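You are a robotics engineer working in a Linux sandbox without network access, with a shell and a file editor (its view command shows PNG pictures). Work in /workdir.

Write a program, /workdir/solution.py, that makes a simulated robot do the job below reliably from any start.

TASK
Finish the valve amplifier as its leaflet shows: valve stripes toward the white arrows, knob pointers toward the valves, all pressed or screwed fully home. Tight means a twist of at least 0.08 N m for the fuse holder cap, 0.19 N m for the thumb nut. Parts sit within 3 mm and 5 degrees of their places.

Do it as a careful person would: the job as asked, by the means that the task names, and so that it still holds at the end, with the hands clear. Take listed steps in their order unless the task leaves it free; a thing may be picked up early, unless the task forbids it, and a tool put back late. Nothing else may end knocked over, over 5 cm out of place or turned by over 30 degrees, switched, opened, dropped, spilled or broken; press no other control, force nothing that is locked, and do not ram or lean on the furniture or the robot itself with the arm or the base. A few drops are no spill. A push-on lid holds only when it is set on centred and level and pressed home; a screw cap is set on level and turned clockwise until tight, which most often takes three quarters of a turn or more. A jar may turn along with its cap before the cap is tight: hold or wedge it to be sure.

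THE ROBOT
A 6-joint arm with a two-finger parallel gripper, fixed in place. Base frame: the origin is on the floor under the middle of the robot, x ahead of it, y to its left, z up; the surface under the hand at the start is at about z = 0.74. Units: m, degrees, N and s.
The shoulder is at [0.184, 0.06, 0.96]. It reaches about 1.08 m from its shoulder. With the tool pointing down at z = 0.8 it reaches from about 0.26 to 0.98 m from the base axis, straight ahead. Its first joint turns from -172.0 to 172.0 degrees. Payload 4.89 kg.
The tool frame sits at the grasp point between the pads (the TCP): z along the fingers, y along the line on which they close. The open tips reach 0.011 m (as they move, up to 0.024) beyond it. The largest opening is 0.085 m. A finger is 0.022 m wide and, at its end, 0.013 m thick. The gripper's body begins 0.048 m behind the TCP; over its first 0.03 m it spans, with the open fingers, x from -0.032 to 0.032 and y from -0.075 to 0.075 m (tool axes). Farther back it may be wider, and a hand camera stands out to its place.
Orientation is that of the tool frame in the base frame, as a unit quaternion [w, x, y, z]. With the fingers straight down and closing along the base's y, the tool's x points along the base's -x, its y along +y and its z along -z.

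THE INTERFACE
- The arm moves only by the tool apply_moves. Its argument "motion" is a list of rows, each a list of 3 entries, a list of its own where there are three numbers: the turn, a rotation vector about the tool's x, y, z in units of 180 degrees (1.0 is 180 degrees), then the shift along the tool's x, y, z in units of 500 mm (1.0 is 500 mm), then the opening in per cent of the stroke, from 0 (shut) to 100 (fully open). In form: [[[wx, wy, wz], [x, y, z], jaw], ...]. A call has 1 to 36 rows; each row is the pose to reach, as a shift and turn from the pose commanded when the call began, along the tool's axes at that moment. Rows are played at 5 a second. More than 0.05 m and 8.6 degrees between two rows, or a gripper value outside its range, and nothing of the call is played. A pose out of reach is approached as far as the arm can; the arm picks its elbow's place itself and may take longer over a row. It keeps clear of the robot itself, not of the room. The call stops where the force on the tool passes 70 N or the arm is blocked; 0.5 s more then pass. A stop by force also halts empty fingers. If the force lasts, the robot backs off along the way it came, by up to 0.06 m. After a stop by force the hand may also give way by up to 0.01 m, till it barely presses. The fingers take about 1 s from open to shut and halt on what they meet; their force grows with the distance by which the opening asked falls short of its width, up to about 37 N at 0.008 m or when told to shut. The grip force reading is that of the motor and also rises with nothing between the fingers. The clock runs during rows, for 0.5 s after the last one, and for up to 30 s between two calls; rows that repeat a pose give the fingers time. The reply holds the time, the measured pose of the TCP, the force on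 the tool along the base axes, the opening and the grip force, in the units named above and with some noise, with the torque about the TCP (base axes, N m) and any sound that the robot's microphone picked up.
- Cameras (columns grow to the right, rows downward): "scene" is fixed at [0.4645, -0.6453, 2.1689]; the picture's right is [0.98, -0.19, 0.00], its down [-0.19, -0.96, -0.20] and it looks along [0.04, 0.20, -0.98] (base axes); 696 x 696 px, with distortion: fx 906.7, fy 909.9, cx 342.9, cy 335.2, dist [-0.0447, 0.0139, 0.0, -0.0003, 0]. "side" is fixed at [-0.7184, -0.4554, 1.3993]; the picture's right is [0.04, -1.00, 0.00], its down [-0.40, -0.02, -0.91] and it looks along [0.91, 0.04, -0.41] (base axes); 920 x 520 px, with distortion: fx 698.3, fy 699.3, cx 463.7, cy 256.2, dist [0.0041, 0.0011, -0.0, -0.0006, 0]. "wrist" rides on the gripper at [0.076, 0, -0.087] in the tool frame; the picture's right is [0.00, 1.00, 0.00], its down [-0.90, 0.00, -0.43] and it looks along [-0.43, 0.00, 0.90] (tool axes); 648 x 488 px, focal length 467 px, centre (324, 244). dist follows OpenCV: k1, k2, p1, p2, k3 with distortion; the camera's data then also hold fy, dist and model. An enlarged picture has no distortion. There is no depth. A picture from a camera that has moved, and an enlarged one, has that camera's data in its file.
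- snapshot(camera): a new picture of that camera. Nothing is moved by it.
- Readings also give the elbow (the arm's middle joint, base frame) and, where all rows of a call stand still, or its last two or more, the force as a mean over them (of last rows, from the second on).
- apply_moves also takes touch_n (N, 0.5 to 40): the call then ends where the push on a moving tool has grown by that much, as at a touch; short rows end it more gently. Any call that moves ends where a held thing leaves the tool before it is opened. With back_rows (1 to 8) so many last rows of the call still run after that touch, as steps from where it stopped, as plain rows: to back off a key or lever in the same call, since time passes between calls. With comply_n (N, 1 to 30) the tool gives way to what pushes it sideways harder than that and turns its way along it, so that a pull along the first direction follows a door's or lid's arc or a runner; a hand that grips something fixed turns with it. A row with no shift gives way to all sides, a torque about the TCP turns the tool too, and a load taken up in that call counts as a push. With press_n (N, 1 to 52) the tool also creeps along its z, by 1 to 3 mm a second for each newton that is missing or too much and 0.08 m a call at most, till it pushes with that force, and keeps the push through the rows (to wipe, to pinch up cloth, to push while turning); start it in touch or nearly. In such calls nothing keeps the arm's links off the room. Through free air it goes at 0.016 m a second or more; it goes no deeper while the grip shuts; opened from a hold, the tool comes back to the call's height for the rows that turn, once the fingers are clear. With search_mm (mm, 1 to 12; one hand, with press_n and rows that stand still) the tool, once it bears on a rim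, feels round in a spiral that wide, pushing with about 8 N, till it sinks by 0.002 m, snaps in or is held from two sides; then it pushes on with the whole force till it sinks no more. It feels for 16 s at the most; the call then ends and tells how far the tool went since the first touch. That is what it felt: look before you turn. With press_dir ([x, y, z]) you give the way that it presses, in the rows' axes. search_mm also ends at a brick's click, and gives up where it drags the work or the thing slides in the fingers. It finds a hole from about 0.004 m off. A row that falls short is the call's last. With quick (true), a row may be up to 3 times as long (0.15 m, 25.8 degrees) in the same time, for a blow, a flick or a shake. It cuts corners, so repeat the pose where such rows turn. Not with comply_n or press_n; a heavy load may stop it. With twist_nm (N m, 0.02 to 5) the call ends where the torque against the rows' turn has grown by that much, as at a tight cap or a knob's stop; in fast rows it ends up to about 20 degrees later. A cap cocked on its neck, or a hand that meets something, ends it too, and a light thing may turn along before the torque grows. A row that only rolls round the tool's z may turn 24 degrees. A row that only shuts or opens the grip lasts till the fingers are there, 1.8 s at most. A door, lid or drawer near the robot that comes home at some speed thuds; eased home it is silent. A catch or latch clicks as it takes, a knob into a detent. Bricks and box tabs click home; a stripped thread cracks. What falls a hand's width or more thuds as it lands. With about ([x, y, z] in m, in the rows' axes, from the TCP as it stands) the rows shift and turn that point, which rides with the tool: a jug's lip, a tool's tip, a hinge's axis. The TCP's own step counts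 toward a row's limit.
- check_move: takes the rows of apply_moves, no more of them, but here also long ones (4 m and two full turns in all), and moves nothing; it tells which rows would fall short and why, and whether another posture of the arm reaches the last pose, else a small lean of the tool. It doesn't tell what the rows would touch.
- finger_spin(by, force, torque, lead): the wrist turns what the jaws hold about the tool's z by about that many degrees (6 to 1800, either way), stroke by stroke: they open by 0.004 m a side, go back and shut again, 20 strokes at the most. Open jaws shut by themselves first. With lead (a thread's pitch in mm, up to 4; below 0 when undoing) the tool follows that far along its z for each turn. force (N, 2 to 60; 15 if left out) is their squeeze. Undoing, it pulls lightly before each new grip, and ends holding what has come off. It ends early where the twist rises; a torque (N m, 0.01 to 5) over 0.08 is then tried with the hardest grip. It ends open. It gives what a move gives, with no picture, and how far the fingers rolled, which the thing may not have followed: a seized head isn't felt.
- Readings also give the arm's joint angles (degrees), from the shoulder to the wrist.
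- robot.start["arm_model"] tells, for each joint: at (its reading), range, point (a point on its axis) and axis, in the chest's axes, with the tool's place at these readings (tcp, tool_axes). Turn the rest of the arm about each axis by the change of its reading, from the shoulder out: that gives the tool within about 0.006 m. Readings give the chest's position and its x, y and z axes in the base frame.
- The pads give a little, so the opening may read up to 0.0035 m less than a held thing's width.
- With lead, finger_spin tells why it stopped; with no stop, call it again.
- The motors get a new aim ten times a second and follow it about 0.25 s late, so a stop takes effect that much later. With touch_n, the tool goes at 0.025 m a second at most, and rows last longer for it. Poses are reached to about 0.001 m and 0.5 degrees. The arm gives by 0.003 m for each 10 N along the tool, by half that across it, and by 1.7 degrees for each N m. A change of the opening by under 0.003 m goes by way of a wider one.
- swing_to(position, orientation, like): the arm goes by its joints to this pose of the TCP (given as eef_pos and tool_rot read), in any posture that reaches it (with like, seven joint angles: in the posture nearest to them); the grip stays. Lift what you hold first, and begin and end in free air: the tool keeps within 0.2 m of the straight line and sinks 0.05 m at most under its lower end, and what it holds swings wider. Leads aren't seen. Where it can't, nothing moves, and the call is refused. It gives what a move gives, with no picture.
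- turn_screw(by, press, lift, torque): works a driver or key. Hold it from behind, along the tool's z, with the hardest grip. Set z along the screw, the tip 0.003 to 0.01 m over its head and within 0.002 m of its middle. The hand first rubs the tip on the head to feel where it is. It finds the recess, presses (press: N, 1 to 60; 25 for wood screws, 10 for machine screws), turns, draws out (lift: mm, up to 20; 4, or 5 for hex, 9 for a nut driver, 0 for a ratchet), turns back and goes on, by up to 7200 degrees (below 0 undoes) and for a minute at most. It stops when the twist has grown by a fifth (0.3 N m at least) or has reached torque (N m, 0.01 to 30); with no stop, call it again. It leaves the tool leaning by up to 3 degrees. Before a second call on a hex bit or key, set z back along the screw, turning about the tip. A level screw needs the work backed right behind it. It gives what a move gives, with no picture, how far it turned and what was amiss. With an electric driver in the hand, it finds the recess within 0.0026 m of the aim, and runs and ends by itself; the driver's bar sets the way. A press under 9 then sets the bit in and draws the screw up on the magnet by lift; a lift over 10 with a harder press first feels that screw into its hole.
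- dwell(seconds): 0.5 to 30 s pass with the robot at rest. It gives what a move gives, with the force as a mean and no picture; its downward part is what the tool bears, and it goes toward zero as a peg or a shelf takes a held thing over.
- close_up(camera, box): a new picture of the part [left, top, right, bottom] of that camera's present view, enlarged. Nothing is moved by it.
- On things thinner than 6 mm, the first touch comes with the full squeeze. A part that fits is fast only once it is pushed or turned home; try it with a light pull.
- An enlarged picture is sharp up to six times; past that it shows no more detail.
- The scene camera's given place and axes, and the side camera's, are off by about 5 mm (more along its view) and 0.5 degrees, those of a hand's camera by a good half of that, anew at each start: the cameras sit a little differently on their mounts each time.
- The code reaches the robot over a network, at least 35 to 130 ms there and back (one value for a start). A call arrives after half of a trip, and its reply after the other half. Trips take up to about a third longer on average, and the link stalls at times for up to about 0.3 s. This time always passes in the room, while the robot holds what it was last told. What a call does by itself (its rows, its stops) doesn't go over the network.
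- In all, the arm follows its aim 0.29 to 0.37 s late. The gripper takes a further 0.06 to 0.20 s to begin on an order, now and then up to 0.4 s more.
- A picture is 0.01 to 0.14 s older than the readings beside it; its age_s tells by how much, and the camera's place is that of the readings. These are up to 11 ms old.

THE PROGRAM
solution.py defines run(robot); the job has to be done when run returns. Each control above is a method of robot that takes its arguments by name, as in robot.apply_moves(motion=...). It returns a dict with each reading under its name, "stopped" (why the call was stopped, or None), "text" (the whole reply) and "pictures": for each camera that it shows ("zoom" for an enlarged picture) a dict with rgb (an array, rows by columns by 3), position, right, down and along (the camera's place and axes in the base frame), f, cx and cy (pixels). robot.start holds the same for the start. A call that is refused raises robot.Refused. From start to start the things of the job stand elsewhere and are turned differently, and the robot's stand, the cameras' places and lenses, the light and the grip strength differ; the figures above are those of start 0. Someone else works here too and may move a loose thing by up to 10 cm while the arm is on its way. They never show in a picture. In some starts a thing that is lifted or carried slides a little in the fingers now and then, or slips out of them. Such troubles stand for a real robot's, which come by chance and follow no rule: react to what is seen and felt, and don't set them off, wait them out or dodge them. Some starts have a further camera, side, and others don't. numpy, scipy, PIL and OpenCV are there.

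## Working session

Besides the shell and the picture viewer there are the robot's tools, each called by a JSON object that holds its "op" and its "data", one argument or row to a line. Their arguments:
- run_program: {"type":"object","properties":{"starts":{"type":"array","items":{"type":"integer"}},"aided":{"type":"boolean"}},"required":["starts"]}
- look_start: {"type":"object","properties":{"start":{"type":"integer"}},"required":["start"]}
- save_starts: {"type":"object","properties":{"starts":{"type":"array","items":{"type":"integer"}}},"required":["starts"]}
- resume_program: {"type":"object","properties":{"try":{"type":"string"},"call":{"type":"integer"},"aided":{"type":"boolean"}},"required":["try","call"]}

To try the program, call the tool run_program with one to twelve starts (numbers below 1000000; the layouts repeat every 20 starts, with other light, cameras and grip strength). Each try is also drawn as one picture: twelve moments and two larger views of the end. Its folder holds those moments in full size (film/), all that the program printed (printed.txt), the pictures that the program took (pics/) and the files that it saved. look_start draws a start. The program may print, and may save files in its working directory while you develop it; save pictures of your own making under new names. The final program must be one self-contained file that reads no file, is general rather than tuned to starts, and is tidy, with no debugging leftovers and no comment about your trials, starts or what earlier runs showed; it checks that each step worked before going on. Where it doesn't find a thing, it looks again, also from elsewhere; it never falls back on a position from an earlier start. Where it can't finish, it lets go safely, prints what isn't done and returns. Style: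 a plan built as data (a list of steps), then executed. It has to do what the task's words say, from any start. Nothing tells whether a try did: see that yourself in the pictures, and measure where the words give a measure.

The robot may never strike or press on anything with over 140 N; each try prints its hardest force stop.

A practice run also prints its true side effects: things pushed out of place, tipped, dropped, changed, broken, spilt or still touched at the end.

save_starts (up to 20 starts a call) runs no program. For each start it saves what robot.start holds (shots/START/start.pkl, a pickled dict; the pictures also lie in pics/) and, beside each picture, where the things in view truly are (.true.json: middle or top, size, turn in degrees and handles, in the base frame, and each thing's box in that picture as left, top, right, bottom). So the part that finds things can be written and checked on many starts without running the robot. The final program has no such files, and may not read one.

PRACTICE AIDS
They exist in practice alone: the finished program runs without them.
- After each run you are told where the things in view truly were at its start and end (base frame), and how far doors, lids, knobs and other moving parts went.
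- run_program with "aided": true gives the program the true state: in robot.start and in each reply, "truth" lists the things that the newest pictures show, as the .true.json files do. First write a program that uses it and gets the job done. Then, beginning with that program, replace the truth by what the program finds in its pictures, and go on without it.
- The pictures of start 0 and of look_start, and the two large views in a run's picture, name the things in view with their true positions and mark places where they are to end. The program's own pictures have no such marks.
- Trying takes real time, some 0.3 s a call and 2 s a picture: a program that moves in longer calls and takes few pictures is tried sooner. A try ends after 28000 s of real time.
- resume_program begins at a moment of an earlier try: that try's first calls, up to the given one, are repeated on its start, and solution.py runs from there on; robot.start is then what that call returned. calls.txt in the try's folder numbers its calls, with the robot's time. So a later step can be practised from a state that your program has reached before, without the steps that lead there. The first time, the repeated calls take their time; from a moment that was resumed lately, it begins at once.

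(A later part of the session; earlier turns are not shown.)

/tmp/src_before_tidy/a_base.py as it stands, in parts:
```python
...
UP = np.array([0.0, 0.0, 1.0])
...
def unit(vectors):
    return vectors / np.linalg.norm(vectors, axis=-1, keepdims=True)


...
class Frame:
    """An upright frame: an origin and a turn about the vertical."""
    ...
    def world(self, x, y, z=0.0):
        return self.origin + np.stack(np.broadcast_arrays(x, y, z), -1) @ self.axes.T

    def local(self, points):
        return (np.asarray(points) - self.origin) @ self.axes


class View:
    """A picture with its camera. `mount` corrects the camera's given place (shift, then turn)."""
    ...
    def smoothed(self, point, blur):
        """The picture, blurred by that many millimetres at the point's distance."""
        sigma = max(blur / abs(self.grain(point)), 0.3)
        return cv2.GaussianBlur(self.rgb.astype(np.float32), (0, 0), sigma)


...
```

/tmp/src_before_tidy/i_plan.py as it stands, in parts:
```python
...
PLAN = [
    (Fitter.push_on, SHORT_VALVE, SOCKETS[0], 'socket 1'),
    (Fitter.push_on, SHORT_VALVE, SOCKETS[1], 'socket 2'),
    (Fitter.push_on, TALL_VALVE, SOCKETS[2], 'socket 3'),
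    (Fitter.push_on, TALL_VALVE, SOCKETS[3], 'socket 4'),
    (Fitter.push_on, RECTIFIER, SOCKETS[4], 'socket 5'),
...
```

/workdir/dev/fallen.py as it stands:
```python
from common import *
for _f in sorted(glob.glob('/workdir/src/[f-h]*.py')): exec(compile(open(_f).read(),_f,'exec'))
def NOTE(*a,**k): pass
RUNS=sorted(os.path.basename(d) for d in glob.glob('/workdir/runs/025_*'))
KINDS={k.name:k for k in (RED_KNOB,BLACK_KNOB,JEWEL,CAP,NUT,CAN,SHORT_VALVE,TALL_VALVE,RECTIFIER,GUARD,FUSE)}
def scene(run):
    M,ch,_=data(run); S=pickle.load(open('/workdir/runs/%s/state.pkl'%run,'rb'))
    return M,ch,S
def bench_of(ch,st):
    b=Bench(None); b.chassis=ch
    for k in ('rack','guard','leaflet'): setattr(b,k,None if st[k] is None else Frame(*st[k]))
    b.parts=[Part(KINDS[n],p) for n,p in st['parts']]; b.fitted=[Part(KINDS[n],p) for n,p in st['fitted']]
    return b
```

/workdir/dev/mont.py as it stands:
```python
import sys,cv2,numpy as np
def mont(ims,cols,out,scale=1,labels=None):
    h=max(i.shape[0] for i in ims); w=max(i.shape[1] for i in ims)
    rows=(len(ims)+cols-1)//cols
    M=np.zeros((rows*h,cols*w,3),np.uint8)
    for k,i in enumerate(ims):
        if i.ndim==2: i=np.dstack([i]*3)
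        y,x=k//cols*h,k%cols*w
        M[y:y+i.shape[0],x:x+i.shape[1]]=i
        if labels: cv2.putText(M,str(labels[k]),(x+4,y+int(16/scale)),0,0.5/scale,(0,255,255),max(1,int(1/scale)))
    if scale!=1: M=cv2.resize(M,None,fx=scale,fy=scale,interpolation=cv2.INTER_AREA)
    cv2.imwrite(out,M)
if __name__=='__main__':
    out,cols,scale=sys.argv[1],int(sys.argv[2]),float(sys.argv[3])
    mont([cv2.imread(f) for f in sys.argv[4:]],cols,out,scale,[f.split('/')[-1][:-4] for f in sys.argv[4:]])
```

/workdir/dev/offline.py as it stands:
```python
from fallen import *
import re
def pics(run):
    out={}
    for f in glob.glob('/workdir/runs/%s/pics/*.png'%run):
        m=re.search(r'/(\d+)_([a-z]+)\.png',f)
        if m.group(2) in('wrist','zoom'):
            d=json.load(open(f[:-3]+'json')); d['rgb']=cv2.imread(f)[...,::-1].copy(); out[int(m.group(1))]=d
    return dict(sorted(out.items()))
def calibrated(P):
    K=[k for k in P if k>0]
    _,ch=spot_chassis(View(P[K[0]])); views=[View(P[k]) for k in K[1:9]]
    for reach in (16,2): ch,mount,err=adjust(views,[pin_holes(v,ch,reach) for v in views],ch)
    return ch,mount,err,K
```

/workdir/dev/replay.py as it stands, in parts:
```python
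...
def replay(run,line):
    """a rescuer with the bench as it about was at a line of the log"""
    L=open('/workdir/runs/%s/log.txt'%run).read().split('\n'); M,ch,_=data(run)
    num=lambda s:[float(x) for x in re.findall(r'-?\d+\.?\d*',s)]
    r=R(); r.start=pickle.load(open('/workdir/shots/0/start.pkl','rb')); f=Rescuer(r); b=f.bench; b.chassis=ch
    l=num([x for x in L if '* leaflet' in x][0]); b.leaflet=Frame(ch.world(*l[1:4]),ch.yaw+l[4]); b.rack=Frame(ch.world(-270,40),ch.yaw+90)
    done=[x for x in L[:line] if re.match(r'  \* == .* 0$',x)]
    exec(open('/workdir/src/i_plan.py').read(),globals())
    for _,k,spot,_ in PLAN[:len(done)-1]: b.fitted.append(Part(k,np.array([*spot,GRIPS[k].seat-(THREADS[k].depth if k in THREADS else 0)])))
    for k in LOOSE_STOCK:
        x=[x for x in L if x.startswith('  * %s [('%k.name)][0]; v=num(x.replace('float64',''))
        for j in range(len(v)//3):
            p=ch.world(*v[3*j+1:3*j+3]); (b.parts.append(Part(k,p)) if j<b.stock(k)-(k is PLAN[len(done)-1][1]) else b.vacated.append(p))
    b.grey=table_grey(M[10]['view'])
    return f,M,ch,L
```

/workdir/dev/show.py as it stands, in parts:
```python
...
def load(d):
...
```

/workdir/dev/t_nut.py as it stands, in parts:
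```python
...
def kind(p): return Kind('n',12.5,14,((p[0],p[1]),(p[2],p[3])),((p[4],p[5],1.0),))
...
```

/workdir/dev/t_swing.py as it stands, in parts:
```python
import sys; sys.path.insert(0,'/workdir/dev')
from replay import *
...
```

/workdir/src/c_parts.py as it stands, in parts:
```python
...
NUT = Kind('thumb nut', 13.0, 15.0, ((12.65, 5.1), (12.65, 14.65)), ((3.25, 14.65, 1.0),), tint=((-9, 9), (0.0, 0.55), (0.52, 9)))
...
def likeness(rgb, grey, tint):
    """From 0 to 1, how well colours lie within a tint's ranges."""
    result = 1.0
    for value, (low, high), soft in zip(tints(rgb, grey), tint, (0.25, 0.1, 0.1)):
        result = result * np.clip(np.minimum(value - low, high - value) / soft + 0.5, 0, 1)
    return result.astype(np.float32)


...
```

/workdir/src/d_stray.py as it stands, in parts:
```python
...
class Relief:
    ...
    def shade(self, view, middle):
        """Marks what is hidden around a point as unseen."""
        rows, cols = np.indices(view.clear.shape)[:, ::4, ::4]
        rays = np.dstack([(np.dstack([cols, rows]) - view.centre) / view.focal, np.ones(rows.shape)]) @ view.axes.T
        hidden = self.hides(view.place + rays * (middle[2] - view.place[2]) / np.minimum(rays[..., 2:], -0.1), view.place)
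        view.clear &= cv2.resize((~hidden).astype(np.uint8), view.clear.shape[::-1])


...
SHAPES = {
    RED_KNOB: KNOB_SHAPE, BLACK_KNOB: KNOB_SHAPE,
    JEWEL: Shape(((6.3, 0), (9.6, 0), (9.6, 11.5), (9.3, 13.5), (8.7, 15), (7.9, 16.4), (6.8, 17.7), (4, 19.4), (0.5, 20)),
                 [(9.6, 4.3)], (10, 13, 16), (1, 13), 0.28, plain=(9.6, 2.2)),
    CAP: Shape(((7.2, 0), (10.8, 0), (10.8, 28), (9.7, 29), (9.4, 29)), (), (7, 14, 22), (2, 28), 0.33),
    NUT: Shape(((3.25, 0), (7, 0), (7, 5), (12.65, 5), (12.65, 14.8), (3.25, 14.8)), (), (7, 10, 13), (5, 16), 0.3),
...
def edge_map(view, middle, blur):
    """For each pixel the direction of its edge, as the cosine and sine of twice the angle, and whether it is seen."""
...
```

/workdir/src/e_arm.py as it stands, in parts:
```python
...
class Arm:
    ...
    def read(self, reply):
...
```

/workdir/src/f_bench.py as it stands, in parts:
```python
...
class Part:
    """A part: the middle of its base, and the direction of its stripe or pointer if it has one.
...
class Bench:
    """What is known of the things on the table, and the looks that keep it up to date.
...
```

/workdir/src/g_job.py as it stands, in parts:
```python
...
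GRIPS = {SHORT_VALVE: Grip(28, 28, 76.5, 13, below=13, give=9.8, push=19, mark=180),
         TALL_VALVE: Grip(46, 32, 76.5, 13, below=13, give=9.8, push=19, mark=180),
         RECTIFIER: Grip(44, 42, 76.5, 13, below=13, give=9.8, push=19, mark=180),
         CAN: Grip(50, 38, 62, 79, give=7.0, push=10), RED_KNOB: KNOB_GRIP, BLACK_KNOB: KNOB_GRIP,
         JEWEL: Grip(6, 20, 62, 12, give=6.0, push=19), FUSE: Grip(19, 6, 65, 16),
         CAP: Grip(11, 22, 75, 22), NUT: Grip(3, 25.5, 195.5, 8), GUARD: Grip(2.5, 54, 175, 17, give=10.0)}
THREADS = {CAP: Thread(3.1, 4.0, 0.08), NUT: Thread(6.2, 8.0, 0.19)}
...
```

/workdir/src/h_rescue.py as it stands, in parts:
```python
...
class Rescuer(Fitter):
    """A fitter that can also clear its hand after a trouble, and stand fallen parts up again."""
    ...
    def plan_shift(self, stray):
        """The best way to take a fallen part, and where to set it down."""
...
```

View /tmp/m.png

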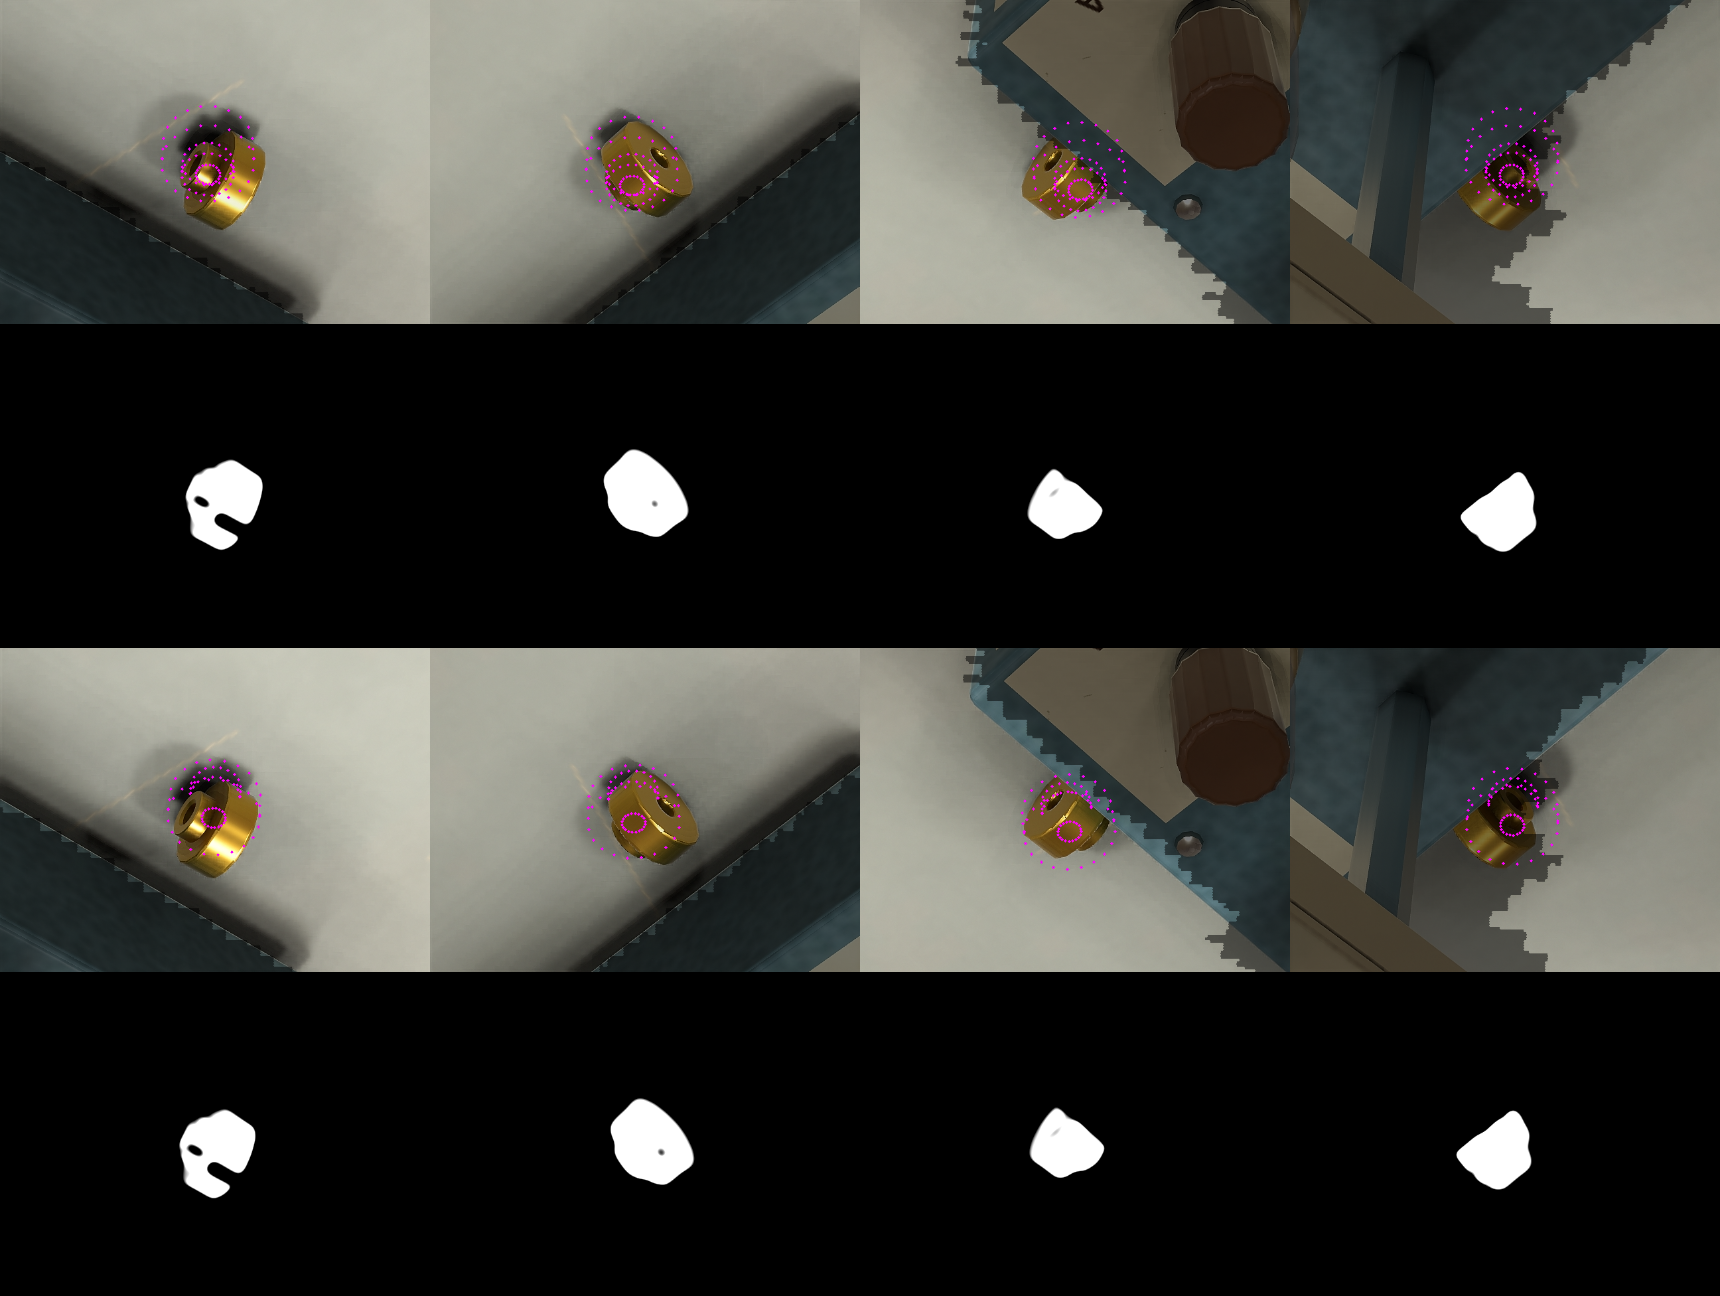

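```bash
cd /workdir && cat > /tmp/t.py <<'EOF'
import sys; sys.path.insert(0,'/workdir/dev')
from offline import *
P=pics('031_start205'); o,yaw,mount,grey,lo,ly,ro,ry=pickle.load(open('/tmp/s205.pkl','rb')); ch=Frame(o,yaw)
V=lambda k:View(P[k],mount)
b=Bench(None); b.chassis=ch; b.grey=grey; b.leaflet=Frame(lo,ly); b.rack=Frame(ro,ry)
exec(open('/workdir/src/i_plan.py').read())
for _,k,spot,_ in PLAN[:16]: b.fitted.append(Part(k,np.array([*spot,GRIPS[k].seat-(THREADS[k].depth if k in THREADS else 0)])))
relief=b.relief(); kind=NUT; shape=SHAPES[NUT]
views=[V(k) for k in (753,755,757,759)]; around=ch.world(206.5,-28,5.1)
for v in views: relief.shade(v,around)
tint_maps = [(1 - likeness(view.smoothed(around, 1.0), grey, kind.tint)) * view.clear for view in views]
rng=np.random.default_rng(1)
for blur in (2.5,1.2,0.5):
    rate = partial(rate_poses, shape, views, [edge_map(view, around, blur) for view in views], tint_maps, relief)
    for name,m,a in (('true',ch.world(205,-28,12.6),ch.axes@[0,-1,0.]),('true2',ch.world(205,-28,12.6),ch.axes@[0,1,0.]),('up',ch.world(211.1,-26.9,7.1),UP),('down',ch.world(207.4,-25,7),-UP)):
        for k in range(25):
            s=3*0.88**k; M=m+rng.normal(0,s,(300,3)); A=unit(a+rng.normal(0,s/12,(300,3))); M[0]=m;A[0]=a
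            r=rate(M,A); i=r.argmax(); m,a=M[i],A[i]
        print(blur,name,round(r[i],3),ch.local(m),(a@ch.axes).round(2).tolist())
EOF
python3 /tmp/t.py; ls dev/t_fit.py; cat dev/t_fit.py; cat dev/t_shift.py
```

```text
2.5 true 0.459 [212.3 -24.8  12.1] [-0.69, -0.69, -0.24]
2.5 true2 0.337 [206.8 -32.3  10.4] [-0.07, 0.98, 0.19]
2.5 up 0.512 [211.7 -27.    6.4] [0.0, 0.0, 1.0]
2.5 down 0.471 [211.4 -26.8   6.8] [-0.0, -0.01, -1.0]
1.2 true 0.471 [206.7 -28.1  12.6] [0.04, -1.0, 0.04]
1.2 true2 0.384 [206.3 -32.1  10.8] [-0.09, 0.98, 0.17]
1.2 up 0.418 [212.  -26.6   7.7] [0.05, 0.03, 1.0]
1.2 down 0.374 [207.  -25.3   7.3] [-0.0, 0.02, -1.0]
0.5 true 0.56 [206.7 -28.3  11.7] [0.03, -1.0, -0.01]
0.5 true2 0.334 [206.4 -31.5  11.3] [0.06, 0.99, 0.14]
0.5 up 0.31 [209.4 -27.4   6.6] [-0.03, 0.04, 1.0]
0.5 down 0.307 [206.6 -24.3   7.1] [-0.04, -0.0, -1.0]
dev/t_fit.py
from fallen import *
CENTRE={SHORT_VALVE:25.5,TALL_VALVE:36.5,RECTIFIER:42.5}
def overlay(view, kind, base, axis, size=200):
    shape=SHAPES[kind]; turn,shown=shape.toward(view,base[None],axis[None]); shown=shown[0]>0.5
    P=view.pixels(base+shape.points@turn[0]); c=view.pixels(base+axis*shape.height/2); r=0.62*max(shape.height,30)/view.grain(base)
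    k=size/2/r; A=np.array([[k,0,size/2-k*c[0]],[0,k,size/2-k*c[1]]]); im=cv2.warpAffine((view.rgb*(0.6+0.4*view.clear[...,None])).astype(np.uint8),A,(size,size),flags=cv2.INTER_AREA if k<1 else cv2.INTER_CUBIC)
    for p in P[shown]: cv2.circle(im,tuple(np.rint(A@np.r_[p,1]).astype(int).tolist()),1,(255,0,255),-1)
    return im[...,::-1].copy()
if __name__=='__main__':
    C={(r,n):(k,p) for f in '01' for r,n,k,p in pickle.load(open('/tmp/cand%s.pkl'%f,'rb'))}
    ims=[];names=[];line={};fits={}
    for run in RUNS:
        M,ch,S=scene(run); b=bench_of(ch,S['last']); relief=Relief(ch.origin,b.columns(np.zeros(3))); grey=table_grey(M[10]['view'])
        for t,n in S['things']:
            k,p=C[run,n]; kind=KINDS[k]
            if p is None or kind not in SHAPES or not any(w in k for w in sys.argv[2:]): continue
            V=[M[n+j]['view'] for j in range(4)]
            for v in V: relief.shade(v,p)
            t0=time.time(); score,base,axis=fit_pose(V,kind,p,relief,grey)
            err=base+axis*CENTRE.get(kind,kind.height/2)-1000*np.array(t['centre'])+M[-1]['bias']*[1,1,0]; tilt=np.degrees(np.arccos(axis[2]))
            bad=np.linalg.norm(err)>3 or abs(tilt-t['tilt'])>6
            if bad:
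                print(run[-2:],n,k[:9],'%.2f'%score,err,'tilt %d/%d'%(tilt,t['tilt']),ch.local(1000*np.array(t['centre'])),'BAD',flush=True)
                for v in (V[0],V[2]): ims.append(overlay(v,kind,base,axis)); names.append('%s %d'%(run[-2:],n))
            else: fits[run,n]=(k,base,axis); line.setdefault(k,[]).append('%.2f/%.1f/%+d'%(score,np.linalg.norm(err),tilt-t['tilt']))
    for k,l in line.items(): print(k,*l)
    print('%.1fs'%(time.time()-t0)); pickle.dump(fits,open('/tmp/fits_%s.pkl'%sys.argv[1],'wb'))
    if ims: mont(ims[:48],8,'/tmp/%s.png'%sys.argv[1],1.0,names)
from t_fit import *
fits={}
for f in 'abj': fits.update(pickle.load(open('/tmp/fits_%s.pkl'%f,'rb')))
class R: pass
def rescuer(run):
    M,ch,S=scene(run); r=R(); r.start=pickle.load(open('/workdir/shots/%d/start.pkl'%(int(run[-2:])%20),'rb'))
    f=Rescuer(r); b=bench_of(ch,S['last']); b.arm=f.arm; f.bench=b
    b.vacated=[p for n,p in S['first']['parts'] if KINDS[n] in LOOSE_STOCK and all(apart(p,q.base)>3 for q in b.parts)]
    return f,M,ch,S
if __name__=='__main__':
  for run in RUNS[int(sys.argv[1])::2]:
    f,M,ch,S=rescuer(run)
    for (r,n),(k,base,axis) in fits.items():
        if r!=run: continue
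        kind=KINDS[k]; t0=time.time(); tilt=np.degrees(np.arccos(axis[2])); p=ch.local(base)
        if tilt<14 and (p[2]<3 and kind not in VALVES): continue
        try:
            hold,(spot,heading,lean)=f.plan_shift(Part(kind,base,axis=axis))
            print(run[-2:],n,k[:9],p,'tilt %d'%tilt,'| worth %.1f lean %d -> %d'%(hold.worth,hold.lean,hold.release),'LIE' if hold.slant else 'up','foot',hold.foot,'to',ch.local(spot)[:2],'turn %d'%wrap(heading-hold.heading),'%.1fs'%(time.time()-t0),flush=True)
        except Trouble as e: print(run[-2:],n,k[:9],p,'tilt %d'%tilt,'NONE %.1fs'%(time.time()-t0),flush=True)
```

```bash
cd /workdir && cat > /tmp/t.py <<'EOF'
import sys; sys.path.insert(0,'/workdir/dev')
from offline import *
o,yaw,mount,grey,lo,ly,ro,ry=pickle.load(open('/tmp/s205.pkl','rb')); ch=Frame(o,yaw)
class R: pass
r=R(); r.start=pickle.load(open('/workdir/shots/5/start.pkl','rb')); f=Rescuer(r); b=f.bench
b.chassis=ch; b.grey=grey; b.leaflet=Frame(lo,ly); b.rack=Frame(ro,ry)
exec(open('/workdir/src/i_plan.py').read())
for _,k,spot,_ in PLAN[:16]: b.fitted.append(Part(k,np.array([*spot,GRIPS[k].seat-(THREADS[k].depth if k in THREADS else 0)])))
b.vacated=[ch.world(*p) for p in ((250,-100),(300,0),(330,60),(270,150),(350,-60))]
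a=ch.axes@[0.03,-1,-0.01]; m=ch.world(206.7,-28.3,12.4)
for dx in (0,3,6,10):
  try:
    h,l=f.plan_shift(Part(NUT,m+ch.axes@[dx,0,0]-7.4*a,axis=a)); print(dx,vars(h),ch.local(l[0]))
  except Trouble as e: print(dx,e)
EOF
python3 /tmp/t.py; ls /tmp/cand*.pkl /tmp/fits_*.pkl; grep -c '\* locate' runs/*/log.txt | grep -v ':0'; nproc; grep -h '\* !!' runs/02[6-9]*/log.txt runs/030*/log.txt | sed 's/^ *\* !! //' | sort | uniq -c | sort -rn
```

```text
0 there is no room to take the fallen thumb nut
3 there is no room to take the fallen thumb nut
6 there is no room to take the fallen thumb nut
10 there is no room to take the fallen thumb nut
/tmp/cand0.pkl
/tmp/cand1.pkl
/tmp/fits_a.pkl
/tmp/fits_b.pkl
/tmp/fits_j.pkl
runs/028_start120/log.txt:8
runs/028_start121/log.txt:7
runs/028_start123/log.txt:15
runs/028_start124/log.txt:7
runs/028_start125/log.txt:13
runs/028_start126/log.txt:5
runs/028_start127/log.txt:4
runs/028_start128/log.txt:2
runs/028_start129/log.txt:3
runs/028_start130/log.txt:21
runs/028_start131/log.txt:12
runs/030_start121/log.txt:7
runs/030_start122/log.txt:1
runs/030_start130/log.txt:1
runs/030_start132/log.txt:1
runs/030_start135/log.txt:2
runs/030_start138/log.txt:1
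2
     35 forced drop
     11 the part slipped out of the fingers
      4 the red knob is not where it was seen
      4 the lamp jewel is not where it was seen
      4 no red knob was found
      3 there is no room to take the fallen thumb nut
      3 there is no room to take the fallen shield can
      3 no fuse holder cap was found
      2 there is no room to take the fallen rectifier valve
      2 there is no room to take the fallen lamp jewel
      2 the black knob is not where it was seen
      2 the arm was stopped on its way: out of reach, approached as far as the arm can: row 6 (row 6: the arm would meet the robot's body; short by 0.004 m and 2.0 degrees)
      2 the arm was stopped on its way: out of reach, approached as far as the arm can: row 1 (row 1: the arm would meet the robot's body; short by 0.03 m and 0.0 degrees)
      1 the shield can is not where it was seen
      1 the rectifier valve does not sit straight in the fingers
      1 the guard is not where it was seen
      1 the fuse holder cap is not where it was seen
      1 the fingers missed the shield can
      1 the fingers met something beside the thumb nut
      1 the fingers met something beside the lamp jewel
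      1 the arm was stopped on its way: out of reach, approached as far as the arm can: row 7 (row 7: the arm would meet the robot's body; short by 0.019 m and 9.0 degrees)
      1 the arm was stopped on its way: out of reach, approached as far as the arm can: row 6 (row 6: the arm would meet the robot's body; short by 0.008 m and 4.0 degrees)
      1 the arm was stopped on its way: out of reach, approached as far as the arm can: row 6 (row 6: the arm would meet the robot's body; short by 0.005 m and 2.0 degrees)
      1 the arm was stopped on its way: out of reach, approached as far as the arm can: row 30 (row 30: the arm would meet the robot's body; short by 0.006 m and 9.0 degrees)
      1 the arm was stopped on its way: out of reach, approached as far as the arm can: row 29 (row 29: the arm would meet the robot's body; short by 0.006 m and 10.0 degrees)
      1 the arm was stopped on its way: out of reach, approached as far as the arm can: row 29 (row 29: the arm would meet the robot's body; short by 0.004 m and 6.0 degrees)
      1 the arm was stopped on its way: out of reach, approached as far as the arm can: row 29 (row 29: the arm would meet the robot's body; short by 0.003 m and 6.0 degrees)
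      1 the arm was stopped on its way: out of reach, approached as far as the arm can: row 29 (row 29: the arm would meet the robot's body; short by 0.003 m and 5.0 degrees)
      1 the arm was stopped on its way: out of reach, approached as far as the arm can: row 29 (row 29: the arm would meet the robot's body; short by 0.003 m and 4.0 degrees)
      1 the arm was stopped on its way: out of reach, approached as far as the arm can: row 21 (row 21: the arm would meet the robot's body; short by 0.005 m and 8.0 degrees)
      1 the arm was stopped on its way: out of reach, approached as far as the arm can: row 10 (row 10: the arm would meet the robot's body; short by 0.007 m and 3.0 degrees)
```

```bash
cd /workdir && cat dev/x_rescue.py /tmp/chance.py dev/x_plain.py; cat dev/show.py | head -30; for r in runs/02[6-9]*; do echo "$r: $(grep -c 'DROP\|drop' $r/log.txt) $(tail -n 3 $r/printed.txt | head -1 | cut -c1-100)"; done
```

```text
def FORCE(kind): return False
def let_fall(f, kind, spot, share):
    arm, bench = f.arm, f.bench
    seat, heading = f.seat(kind, spot), (f.fit_heading(spot) if kind not in THREADS else bench.back)
    level = bench.table + bench.level
    stops = arm.climb(arm.aim, arm.heading, 0.0, level) + [(at_height(seat, level), heading, 0.0), (f.tcp_for(seat, heading) + UP * (GRIPS[kind].lead + 24), heading, 0.0)]
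    poses = arm.route(stops, ease=False)
    k = max(int(share * len(poses)), 1)
    poses = poses[:k + 1] + poses[min(k, len(poses) - 1):][:1] * 3
    rows = [[list(Rotation.from_matrix(arm.aim_axes.T @ axes).as_rotvec() / np.pi), list(arm.aim_axes.T @ (place - arm.aim) / 500.0),
             0.0 if j < k - 1 else min(100.0, 100 * (GRIPS[kind].width + 10) / STROKE)] for j, (place, axes) in enumerate(poses)]
    arm.read(arm.robot.apply_moves(motion=rows[:36])); arm.resume(); arm.jaw = GRIPS[kind].width + 10; arm.slipped = True
    LOG('DROP', kind.name, 'at', bench.chassis.local(arm.place), k)
    raise Trouble('forced drop')
_set_on = Fitter.set_on
def set_on(self, spot):
    if _G['drops'] > 0:
        _G['drops'] -= 1
        let_fall(self, self.held.kind, spot, _G['rng'].random())
    return _set_on(self, spot)
Fitter.set_on = set_on
_locate = Bench.locate
def locate(self, kind, around):
    match, part = _locate(self, kind, around)
    for t in _G['truth'] or ():
        c = 1000 * np.array(t['centre'])
        if apart(c, around) < 70 and 'chassis' not in t['name']: LOG('    truth', t['name'], self.chassis.local(c), 'tilt', t['tilt'], '| middle', self.chassis.local(part.base + part.axis * kind.height / 2))
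    return match, part
Bench.locate = locate
def run(robot):
    rng = _G['rng'] = np.random.default_rng(int(1e4 * abs(robot.start['eef_pos'][0] + robot.start['eef_pos'][1])) + 11)
    f = Rescuer(robot); f.bench.survey(); out = []
    for action, kind, spot, _ in PLAN:
        if kind not in CHANCE: continue
        _G['drops'] = n = int(CHANCE[kind]) + int(rng.random() < CHANCE[kind] % 1)
        try:
            carry_out(f, action, kind, spot)
            if n: out.append('%s x%d ok' % (kind.name, n))
        except Exception as e:
            LOG(traceback.format_exc()); out.append('%s x%d FAILED' % (kind.name, n - _G['drops']))
            try: f.clear_hand()
            except Exception: LOG(traceback.format_exc())
            if kind is GUARD: break
    f.clear_hand(); print(out); LOG('RESULT', out)
_run = run
def run(robot):
    try: _run(robot)
    except Exception as e: LOG(traceback.format_exc()); print('failed', repr(e))
ATTEMPTS = 4
CHANCE = {SHORT_VALVE: 0, TALL_VALVE: 0, RECTIFIER: 0, CAN: 0.15, RED_KNOB: 0.1, BLACK_KNOB: 0.1, JEWEL: 0.15, FUSE: 0, CAP: 0.25, GUARD: 0, NUT: 1.0}

def FORCE(kind): return False
_run = run
def run(robot):
    try: _run(robot)
    except Exception as e: LOG(traceback.format_exc()); print('failed', repr(e))
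import sys,pickle,glob,os,cv2,numpy as np
sys.path.insert(0,os.path.dirname(__file__))
from mont import mont
def load(d):
    if os.path.isdir('/workdir/runs/'+d): d='/workdir/runs/'+d
    if not os.path.isdir(d): d=sorted(glob.glob('/workdir/runs/'+d+'*'))[-1]
    M=[]
    for name in sorted(glob.glob(d+'/meta*.pks')):
        f=open(name,'rb')
        while True:
            try: m=pickle.load(f)
            except Exception: break
            m['rgb']=cv2.imdecode(m.pop('png'),1); M.append(m)
    return M
if __name__=='__main__':
    M=load(sys.argv[1]); pats=sys.argv[4:]
    I=[i for i,m in enumerate(M) if not pats or str(i) in pats or any(p in m['tag'] for p in pats if not p.isdigit())]
    mont([M[i]['rgb'][...,::-1] for i in I],int(sys.argv[2]),'/tmp/a.png',float(sys.argv[3]),['%d %s'%(i,M[i]['tag']) for i in I])
runs/026_start100:  The amplifier is finished.
runs/026_start101:  The amplifier is finished.
runs/026_start102:  The amplifier is finished.
runs/026_start103:  valve guard: the guard does not sit straight in the fingers
runs/026_start104:  shield can: the shield can is not where it was seen
runs/026_start106:  Stopped: the thumb nut could not be fitted
runs/026_start108:  The amplifier is finished.
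runs/026_start110:  The amplifier is finished.
runs/026_start111:  fuse: the fuse did not sit right
runs/026_start114:  rectifier valve: the rectifier valve did not sit right
runs/026_start117:  thumb nut: no thumb nut was found
runs/026_start119:  Not done: the valve guard on the posts
runs/027_start120: 0     def LOG(*a): print(*a, file=_log, flush=True)
runs/027_start121: 0     def LOG(*a): print(*a, file=_log, flush=True)
runs/027_start122: 0     def LOG(*a): print(*a, file=_log, flush=True)
runs/027_start123: 0     def LOG(*a): print(*a, file=_log, flush=True)
runs/027_start124: 0     def LOG(*a): print(*a, file=_log, flush=True)
runs/027_start125: 0     def LOG(*a): print(*a, file=_log, flush=True)
runs/027_start126: 0     def LOG(*a): print(*a, file=_log, flush=True)
runs/027_start127: 0     def LOG(*a): print(*a, file=_log, flush=True)
runs/027_start128: 0     def LOG(*a): print(*a, file=_log, flush=True)
runs/027_start129: 0     def LOG(*a): print(*a, file=_log, flush=True)
runs/027_start130: 0     def LOG(*a): print(*a, file=_log, flush=True)
runs/027_start131: 0     def LOG(*a): print(*a, file=_log, flush=True)
runs/028_start120: 4 thumb nut: the arm was stopped on its way: out of reach, approached as far as the arm can: row 6 (ro
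runs/028_start121: 4 thumb nut: forced drop
runs/028_start122: 0 failed Trouble("the arm was stopped on its way: out of reach, approached as far as the arm can: row 
runs/028_start123: 10 thumb nut: forced drop
runs/028_start124: 8 thumb nut: forced drop
runs/028_start125: 8 thumb nut: forced drop
runs/028_start126: 6 thumb nut: forced drop
runs/028_start127: 4 thumb nut: there is no room to take the fallen thumb nut
runs/028_start128: 6 thumb nut: the arm was stopped on its way: out of reach, approached as far as the arm can: row 10 (r
runs/028_start129: 6 thumb nut: forced drop
runs/028_start130: 4 thumb nut: forced drop
runs/028_start131: 10 thumb nut: forced drop
runs/029_start122: 0 grep: runs/026_start100/log.txt: No such file or directory
grep: runs/026_start101/log.txt: No such file or directory
grep: runs/026_start102/log.txt: No such file or directory
grep: runs/026_start103/log.txt: No such file or directory
grep: runs/026_start104/log.txt: No such file or directory
grep: runs/026_start106/log.txt: No such file or directory
grep: runs/026_start108/log.txt: No such file or directory
grep: runs/026_start110/log.txt: No such file or directory
grep: runs/026_start111/log.txt: No such file or directory
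grep: runs/026_start114/log.txt: No such file or directory
grep: runs/026_start117/log.txt: No such file or directory
grep: runs/026_start119/log.txt: No such file or directory
```

```bash
cd /workdir && for r in runs/0{1,2,3}*; do [ -f $r/printed.txt ] && grep -H "slipped" $r/printed.txt; done | sed 's/runs\///; s/\/printed.txt//' ; echo; for n in $(ls runs | cut -c1-3 | sort -u); do echo -n "$n:$(ls -d runs/${n}_* | wc -l)/$(cat runs/${n}_*/printed.txt 2>/dev/null | grep -c 'is finished') "; done; echo; cat dev/slides.py; cat dev/drops.py | head -30
```

```text
020_start49:valve guard: the part slipped out of the fingers
022_start10:failed the part slipped out of the fingers
022_start7:shield can: the part slipped out of the fingers
022_start8:failed the part slipped out of the fingers
026_start106:valve guard: the part slipped out of the fingers
026_start106:thumb nut: the part slipped out of the fingers
026_start117:thumb nut: the part slipped out of the fingers
028_start120:thumb nut: the part slipped out of the fingers
028_start125:valve guard: the part slipped out of the fingers
028_start125:thumb nut: the part slipped out of the fingers
028_start128:thumb nut: the part slipped out of the fingers
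028_start130:shield can: the part slipped out of the fingers
028_start130:shield can: the part slipped out of the fingers
028_start130:shield can: the part slipped out of the fingers
030_start121:rectifier valve: the part slipped out of the fingers
030_start125:valve guard: the part slipped out of the fingers
030_start135:thumb nut: the part slipped out of the fingers
030_start136:valve guard: the part slipped out of the fingers
031_start205:thumb nut: the part slipped out of the fingers

002:1/0 003:1/0 004:1/0 005:1/0 006:1/0 007:1/0 008:1/0 009:1/0 010:1/0 011:4/0 012:8/0 013:4/0 014:2/0 015:8/0 016:4/0 017:10/6 018:1/0 019:8/8 020:12/12 021:6/0 022:6/0 024:1/1 025:12/0 026:12/9 027:12/0 028:12/0 029:1/0 030:12/12 031:12/11 
exec(open('/workdir/dev/rims.py').read())
for run in sys.argv[1:]:
    S=samples([os.path.basename(run)],('measure_hold',)); prev=None; n=0; out=[]
    for s in S:
        m=s['m']; ax=m['axes']*[-1,1,-1]; rel=(s['base']-m['tool'])@ax; y=s['truth']['yaw']-bearing(ax[:,0])
        if 'grasp' in s['tag']: prev=(rel,y,s['kind'],m['clock'])
        elif prev is not None and prev[2] is s['kind']:
            n+=1; d=rel-prev[0]
            if abs(d).max()>1.3 or s['truth']['tilt']>2 or abs(wrap(y-prev[1]))>3: out.append('%s #%d d=%s yaw %.0f tilt %d t=%.0f'%(s['kind'].name,s['i'],d,wrap(y-prev[1]),s['truth']['tilt'],m['clock']))
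            prev=None
    print(os.path.basename(run),n,'; '.join(out))
import re,sys
def drops(run):
    out=[]; L=open('/workdir/runs/%s/log.txt'%run).read().split('\n')
    for i,l in enumerate(L):
        if l.startswith('DROP'):
            pics=[int(m.group(1)) for m in (re.match(r'  # picture (\d+)',x) for x in L[i:i+16]) if m][:5]
            out.append((l[5:l.index(' at ')],pics))
    return out
```

```bash
cd /workdir && (python3 dev/t_shift.py 0 > /tmp/sh0.txt & python3 dev/t_shift.py 1 > /tmp/sh1.txt; wait); cat /tmp/sh0.txt /tmp/sh1.txt | wc -l; grep -h NONE /tmp/sh0.txt /tmp/sh1.txt
```

```text
56
61 94 red knob [  81.1 -119.5   11.6] tilt 90 NONE 0.2s
61 98 black kno [ 35.8 -29.1  73.2] tilt 89 NONE 0.2s
61 102 lamp jewe [206.  -45.4  16.3] tilt 128 NONE 0.2s
61 78 short val [-338.4  -14.    16. ] tilt 92 NONE 0.2s
61 90 rectifier [-203.6  137.6   22.9] tilt 94 NONE 0.1s
63 108 red knob [ 89.1 -78.5  72.7] tilt 87 NONE 0.2s
63 88 shield ca [-125.7  128.5   20.2] tilt 91 NONE 0.4s
63 92 tall valv [-196.7  -41.8   15.7] tilt 90 NONE 0.2s
63 96 rectifier [-219.7  141.4   17.6] tilt 90 NONE 0.1s
65 84 rectifier [-229.5   77.1   15.7] tilt 86 NONE 0.2s
68 76 short val [-296.   -23.7   14.9] tilt 91 NONE 0.4s
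68 84 short val [-198.1   45.8   16.2] tilt 91 NONE 0.2s
70 98 lamp jewe [121.9  25.6  80.4] tilt 153 NONE 0.2s
62 65 thumb nut [-32.   46.1  62.1] tilt 5 NONE 0.7s
64 111 lamp jewe [194.7 -43.5  17.8] tilt 155 NONE 0.3s
64 91 tall valv [-44.5  37.   78.9] tilt 91 NONE 0.2s
66 88 red knob [127.5 -41.7  73.6] tilt 91 NONE 0.3s
66 76 rectifier [-157.2  159.1   17.7] tilt 89 NONE 0.2s
69 86 rectifier [245.3 -22.6  15.8] tilt 85 NONE 0.1s
74 86 tall valv [-27.   34.2  77.2] tilt 88 NONE 0.2s
74 114 lamp jewe [139.5  14.9  61.3] tilt 1 NONE 0.9s
77 78 tall valv [-93.3 122.   18.4] tilt 92 NONE 0.2s
```

```bash
cd /workdir && for r in runs/028_* runs/030_start135; do echo "== $r"; grep -h 'DROP\|\* locate\|truth .*middle\|\* !!\|RESULT\|\* shift' $r/log.txt | sed -n '/DROP thumb\|locate thumb/,$p' | cut -c1-150 | sed "s/{'worth.*'lean'/lean/" | awk '!s[$0]++' | head -16; done
```

```text
== runs/028_start120
DROP thumb nut at [349.9 107.  168. ] 2
  * !! forced drop
  * locate thumb nut 0.75 [336.  136.    7.5] [335.9 137.4  14. ] 179.62 None
  * shift lean: 62.0, '
  * !! the fingers met something beside the thumb nut
  * locate thumb nut 0.75 [336.  138.    7.5] [336.  137.3  13.9] 179.88 None
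  * shift lean: 62.0, 'r
  * locate thumb nut 0.66 [368.4   1.2   7.5] [361.7   3.8  12.1] 90.72 None
  * shift lean: -35.0, 
  * !! the part slipped out of the fingers
  * !! the arm was stopped on its way: out of reach, approached as far as the arm can: row 6 (row 6: the arm would meet the robot's body; short by 0.0
  * !! the arm was stopped on its way: out of reach, approached as far as the arm can: row 7 (row 7: the arm would meet the robot's body; short by 0.0
RESULT ['shield can x1 FAILED', 'thumb nut x1 FAILED', 'thumb nut x0 FAILED']
== runs/028_start121
DROP thumb nut at [-63.2   7.7 251.8] 13
  * !! forced drop
  * locate thumb nut 0.74 [ -2.   16.  199.5] [ -2.8  18.3 189.4] 1.29 None
    truth valve guard [  0.2  -1.4 182. ] tilt 0 | middle [ -2.8  18.1 196.9]
    truth short preamp valve [-51.1  -0.9 102. ] tilt 0 | middle [ -2.8  18.1 196.9]
    truth valve shield can [-51.1  -0.9 104. ] tilt 0 | middle [ -2.8  18.1 196.9]
    truth tall power valve [  1.   -0.8 113. ] tilt 0 | middle [ -2.8  18.1 196.9]
    truth tall power valve [ 53.   -0.6 113. ] tilt 0 | middle [ -2.8  18.1 196.9]
  * shift lean: 0.0, 'rel
  * locate thumb nut 0.71 [355.4 -28.    7.5] [356.2 -27.8  -0.9] 1.25 None
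DROP thumb nut at [188.2 106.3 249.6] 6
  * locate thumb nut 0.75 [212.  172.    7.5] [211.7 171.6   0. ] 0.69 None
RESULT ['rectifier valve x0 FAILED', 'thumb nut x1 ok', 'thumb nut x1 ok']
== runs/028_start122
== runs/028_start123
DROP thumb nut at [178.4  69.9 250.9] 6
  * !! forced drop
  * locate thumb nut 0.76 [338.   32.    7.5] [338.8  32.3  14.1] 178.58 None
    truth lamp jewel [380.8  11.9   9.9] tilt 90 | middle [338.8  32.1   6.6]
  * shift lean: 55.0, 'r
  * locate thumb nut 0.67 [301.4 -94.1   7.5] [ 305.5 -100.8   12. ] 89.60 None
  * shift lean: -35.0, 
  * locate thumb nut 0.76 [301.4 -94.1   7.5] [301.5 -93.7  -0.4] 0.10 None
DROP thumb nut at [176.1  29.  250.4] 11
  * locate thumb nut 0.81 [268.  -22.    7.5] [267.3 -22.2  14.2] 179.80 None
  * shift lean: 55.0, '
  * locate thumb nut 0.63 [334.2 -85.    7.5] [335.9 -76.5  12. ] 91.25 None
  * shift lean: -35.0, '
  * locate thumb nut 0.77 [334.2 -85.    7.5] [334.8 -85.1  -0.5] 0.07 None
RESULT ['red knob x1 ok', 'lamp jewel x1 FAILED', 'fuse holder cap x1 FAILED', 'thumb nut x1 ok', 'thumb nut x1 ok']
== runs/028_start124
DROP thumb nut at [297.9   4.4 248.5] 4
  * !! forced drop
  * locate thumb nut 0.74 [246.  -36.    7.5] [244.1 -37.6   0.2] 0.03 None
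DROP thumb nut at [219.3  21.7 249.9] 6
  * locate thumb nut 0.73 [220.   50.    7.5] [220.5  49.3  14.3] 179.93 None
  * shift lean: 55.0, 'r
  * locate thumb nut 0.71 [388.3 -32.    7.5] [385.8 -23.8  12.1] 88.85 None
  * shift lean: -35.0, '
  * locate thumb nut 0.71 [388.3 -32.    7.5] [388.3 -32.4  -0.4] 1.82 None
RESULT ['red knob x1 ok', 'fuse holder cap x1 ok', 'thumb nut x1 ok', 'thumb nut x1 ok']
== runs/028_start125
DROP thumb nut at [254.  155.7 248. ] 4
  * !! forced drop
  * locate thumb nut 0.36 [266.  162.    7.5] [276.1 164.6  11.4] 92.06 None
  * locate thumb nut 0.48 [268.  160.   10.5] [257.7 156.4  12.1] 89.22 None
  * shift lean: 0.0, 'r
  * locate thumb nut 0.56 [322.4 -73.9   7.5] [315.8 -76.3  11.6] 86.48 None
  * shift lean: 62.0, '
  * locate thumb nut 0.76 [322.4 -73.9   7.5] [321.8 -74.5   0. ] 0.36 None
DROP thumb nut at [221.   15.5 249.5] 6
  * locate thumb nut 0.73 [226.  178.    7.5] [225.1 180.6  14. ] 179.60 None
  * shift lean: 62.0, 're
  * locate thumb nut 0.59 [353.9 -15.    7.5] [348.4  -8.7  13. ] 91.55 None
  * shift lean: -35.0, '
  * locate thumb nut 0.72 [353.9 -15.    7.5] [354.7 -15.6  -0.3] 0.88 None
  * !! the part slipped out of the fingers
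  * locate thumb nut 0.79 [ 428.  -120.     7.5] [ 429.2 -119.3   14.1] 179.66 None
== runs/028_start126
DROP thumb nut at [366.6  48.4 168.9] 2
  * !! forced drop
  * locate thumb nut 0.74 [368.   50.    7.5] [368.5  48.7  -0.3] 0.44 None
DROP thumb nut at [188.8 155.8 169. ] 2
  * locate thumb nut 0.53 [194.  170.    7.5] [201.8 171.3  12.2] 89.95 None
  * shift lean: 0.0, 're
  * locate thumb nut 0.65 [368.2  48.5   7.5] [369.1  56.2  11.8] 90.72 None
  * shift lean: -35.0, '
  * locate thumb nut 0.74 [368.2  48.5   7.5] [367.7  49.   -0.3] 0.82 None
RESULT ['red knob x1 ok', 'thumb nut x1 ok', 'thumb nut x1 ok']
== runs/028_start127
DROP thumb nut at [319.8  44.2 254.1] 5
  * !! forced drop
  * locate thumb nut 0.75 [366.   52.    7.5] [365.1  50.5  -0.3] 0.40 None
DROP thumb nut at [168.8  29.3 249.6] 7
  * locate thumb nut 0.45 [150.   36.   72.5] [153.   35.1  78.3] 176.02 None
    truth bulbous rectifier valve [105.6   0.  119.2] tilt 0 | middle [152.6  35.4  70.8]
  * !! there is no room to take the fallen thumb nut
  * locate thumb nut 0.44 [150.   36.   72.5] [152.9  34.9  77.2] 179.40 None
    truth bulbous rectifier valve [105.6   0.  119.2] tilt 0 | middle [152.8  34.9  69.7]
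  * locate thumb nut 0.42 [150.   36.   72.5] [152.9  34.6  77.6] 176.46 None
    truth bulbous rectifier valve [105.6   0.  119.2] tilt 0 | middle [152.8  35.   70.1]
RESULT ['thumb nut x1 ok', 'thumb nut x1 FAILED']
== runs/028_start128
DROP thumb nut at [300.4 279.9 168.9] 2
  * !! forced drop
  * locate thumb nut 0.72 [326.  320.    7.5] [325.1 319.2  -0.7] 0.49 None
DROP thumb nut at [170.7 203.6 168.3] 2
  * locate thumb nut 0.81 [124.  194.    7.5] [123.8 194.8  14. ] 179.68 None
  * shift lean: 62.0, 're
  * !! the part slipped out of the fingers
  * !! the arm was stopped on its way: out of reach, approached as far as the arm can: row 10 (row 10: the arm would meet the robot's body; short by 0
  * !! the arm was stopped on its way: out of reach, approached as far as the arm can: row 1 (row 1: the arm would meet the robot's body; short by 0.0
    f.clear_hand(); print(out); LOG('RESULT', out)
== runs/028_start129
DROP thumb nut at [325.5  76.3 129.9] 1
  * !! forced drop
  * locate thumb nut 0.74 [326.   76.    7.5] [325.7  75.7  -0.4] 1.62 None
DROP thumb nut at [207.4 177.1 128.8] 1
  * locate thumb nut 0.74 [206.  180.    7.5] [206.3 176.8  -0. ] 6.05 None
RESULT ['lamp jewel x1 ok', 'thumb nut x1 ok', 'thumb nut x1 ok']
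== runs/028_start130
DROP thumb nut at [ 90.5 146.5 250.2] 13
  * !! forced drop
  * locate thumb nut 0.78 [120.  168.    7.5] [120.7 166.1  -0.5] 0.40 None
DROP thumb nut at [148.    6.2 250.3] 25
  * locate thumb nut 0.75 [144.   18.  199.5] [144.8  23.1 189.2] 1.89 None
    truth bulbous rectifier valve [104.7  -0.  118.9] tilt 0 | middle [145.   23.  196.7]
  * shift lean: 0.0, 'r
  * locate thumb nut 0.74 [335.4  25.    7.5] [333.7  23.9  -0.4] 4.89 None
RESULT ['shield can x0 FAILED', 'thumb nut x1 ok', 'thumb nut x1 ok']
== runs/028_start131
  * locate thumb nut 0.60 [250.   70.    7.5] [249.2  68.3  -0.1] 0.50 None
DROP thumb nut at [-63.3   5.9 249.4] 14
  * !! forced drop
  * locate thumb nut 0.75 [ 14.    8.  199.5] [ 13.7   9.4 189.3] 3.20 None
    truth valve guard [  0.8  -0.  181.8] tilt 0 | middle [ 13.7   9.  196.8]
    truth valve shield can [-50.3  -0.2 103.8] tilt 0 | middle [ 13.7   9.  196.8]
    truth short preamp valve [-50.3  -0.2 101.8] tilt 0 | middle [ 13.7   9.  196.8]
    truth tall power valve [  1.4   0.7 112.8] tilt 0 | middle [ 13.7   9.  196.8]
    truth tall power valve [ 53.3   0.2 112.8] tilt 0 | middle [ 13.7   9.  196.8]
    truth pointer knob [ 27.7 -56.6  74.8] tilt 0 | middle [ 13.7   9.  196.8]
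  * shift lean: 0.0, 're
  * locate thumb nut 0.73 [386.9 -61.7   7.5] [386.8 -61.5  -0.8] 1.23 None
DROP thumb nut at [247.6  69.  129.2] 1
  * locate thumb nut 0.54 [248.   68.    7.5] [248.7  67.7  -0.3] 0.05 None
RESULT ['shield can x1 ok', 'black knob x1 ok', 'lamp jewel x1 FAILED', 'thumb nut x1 ok', 'thumb nut x1 ok']
== runs/030_start135
  * locate thumb nut 0.73 [374.  -64.    7.5] [372.7 -64.2  -0.4] 2.50 None
```

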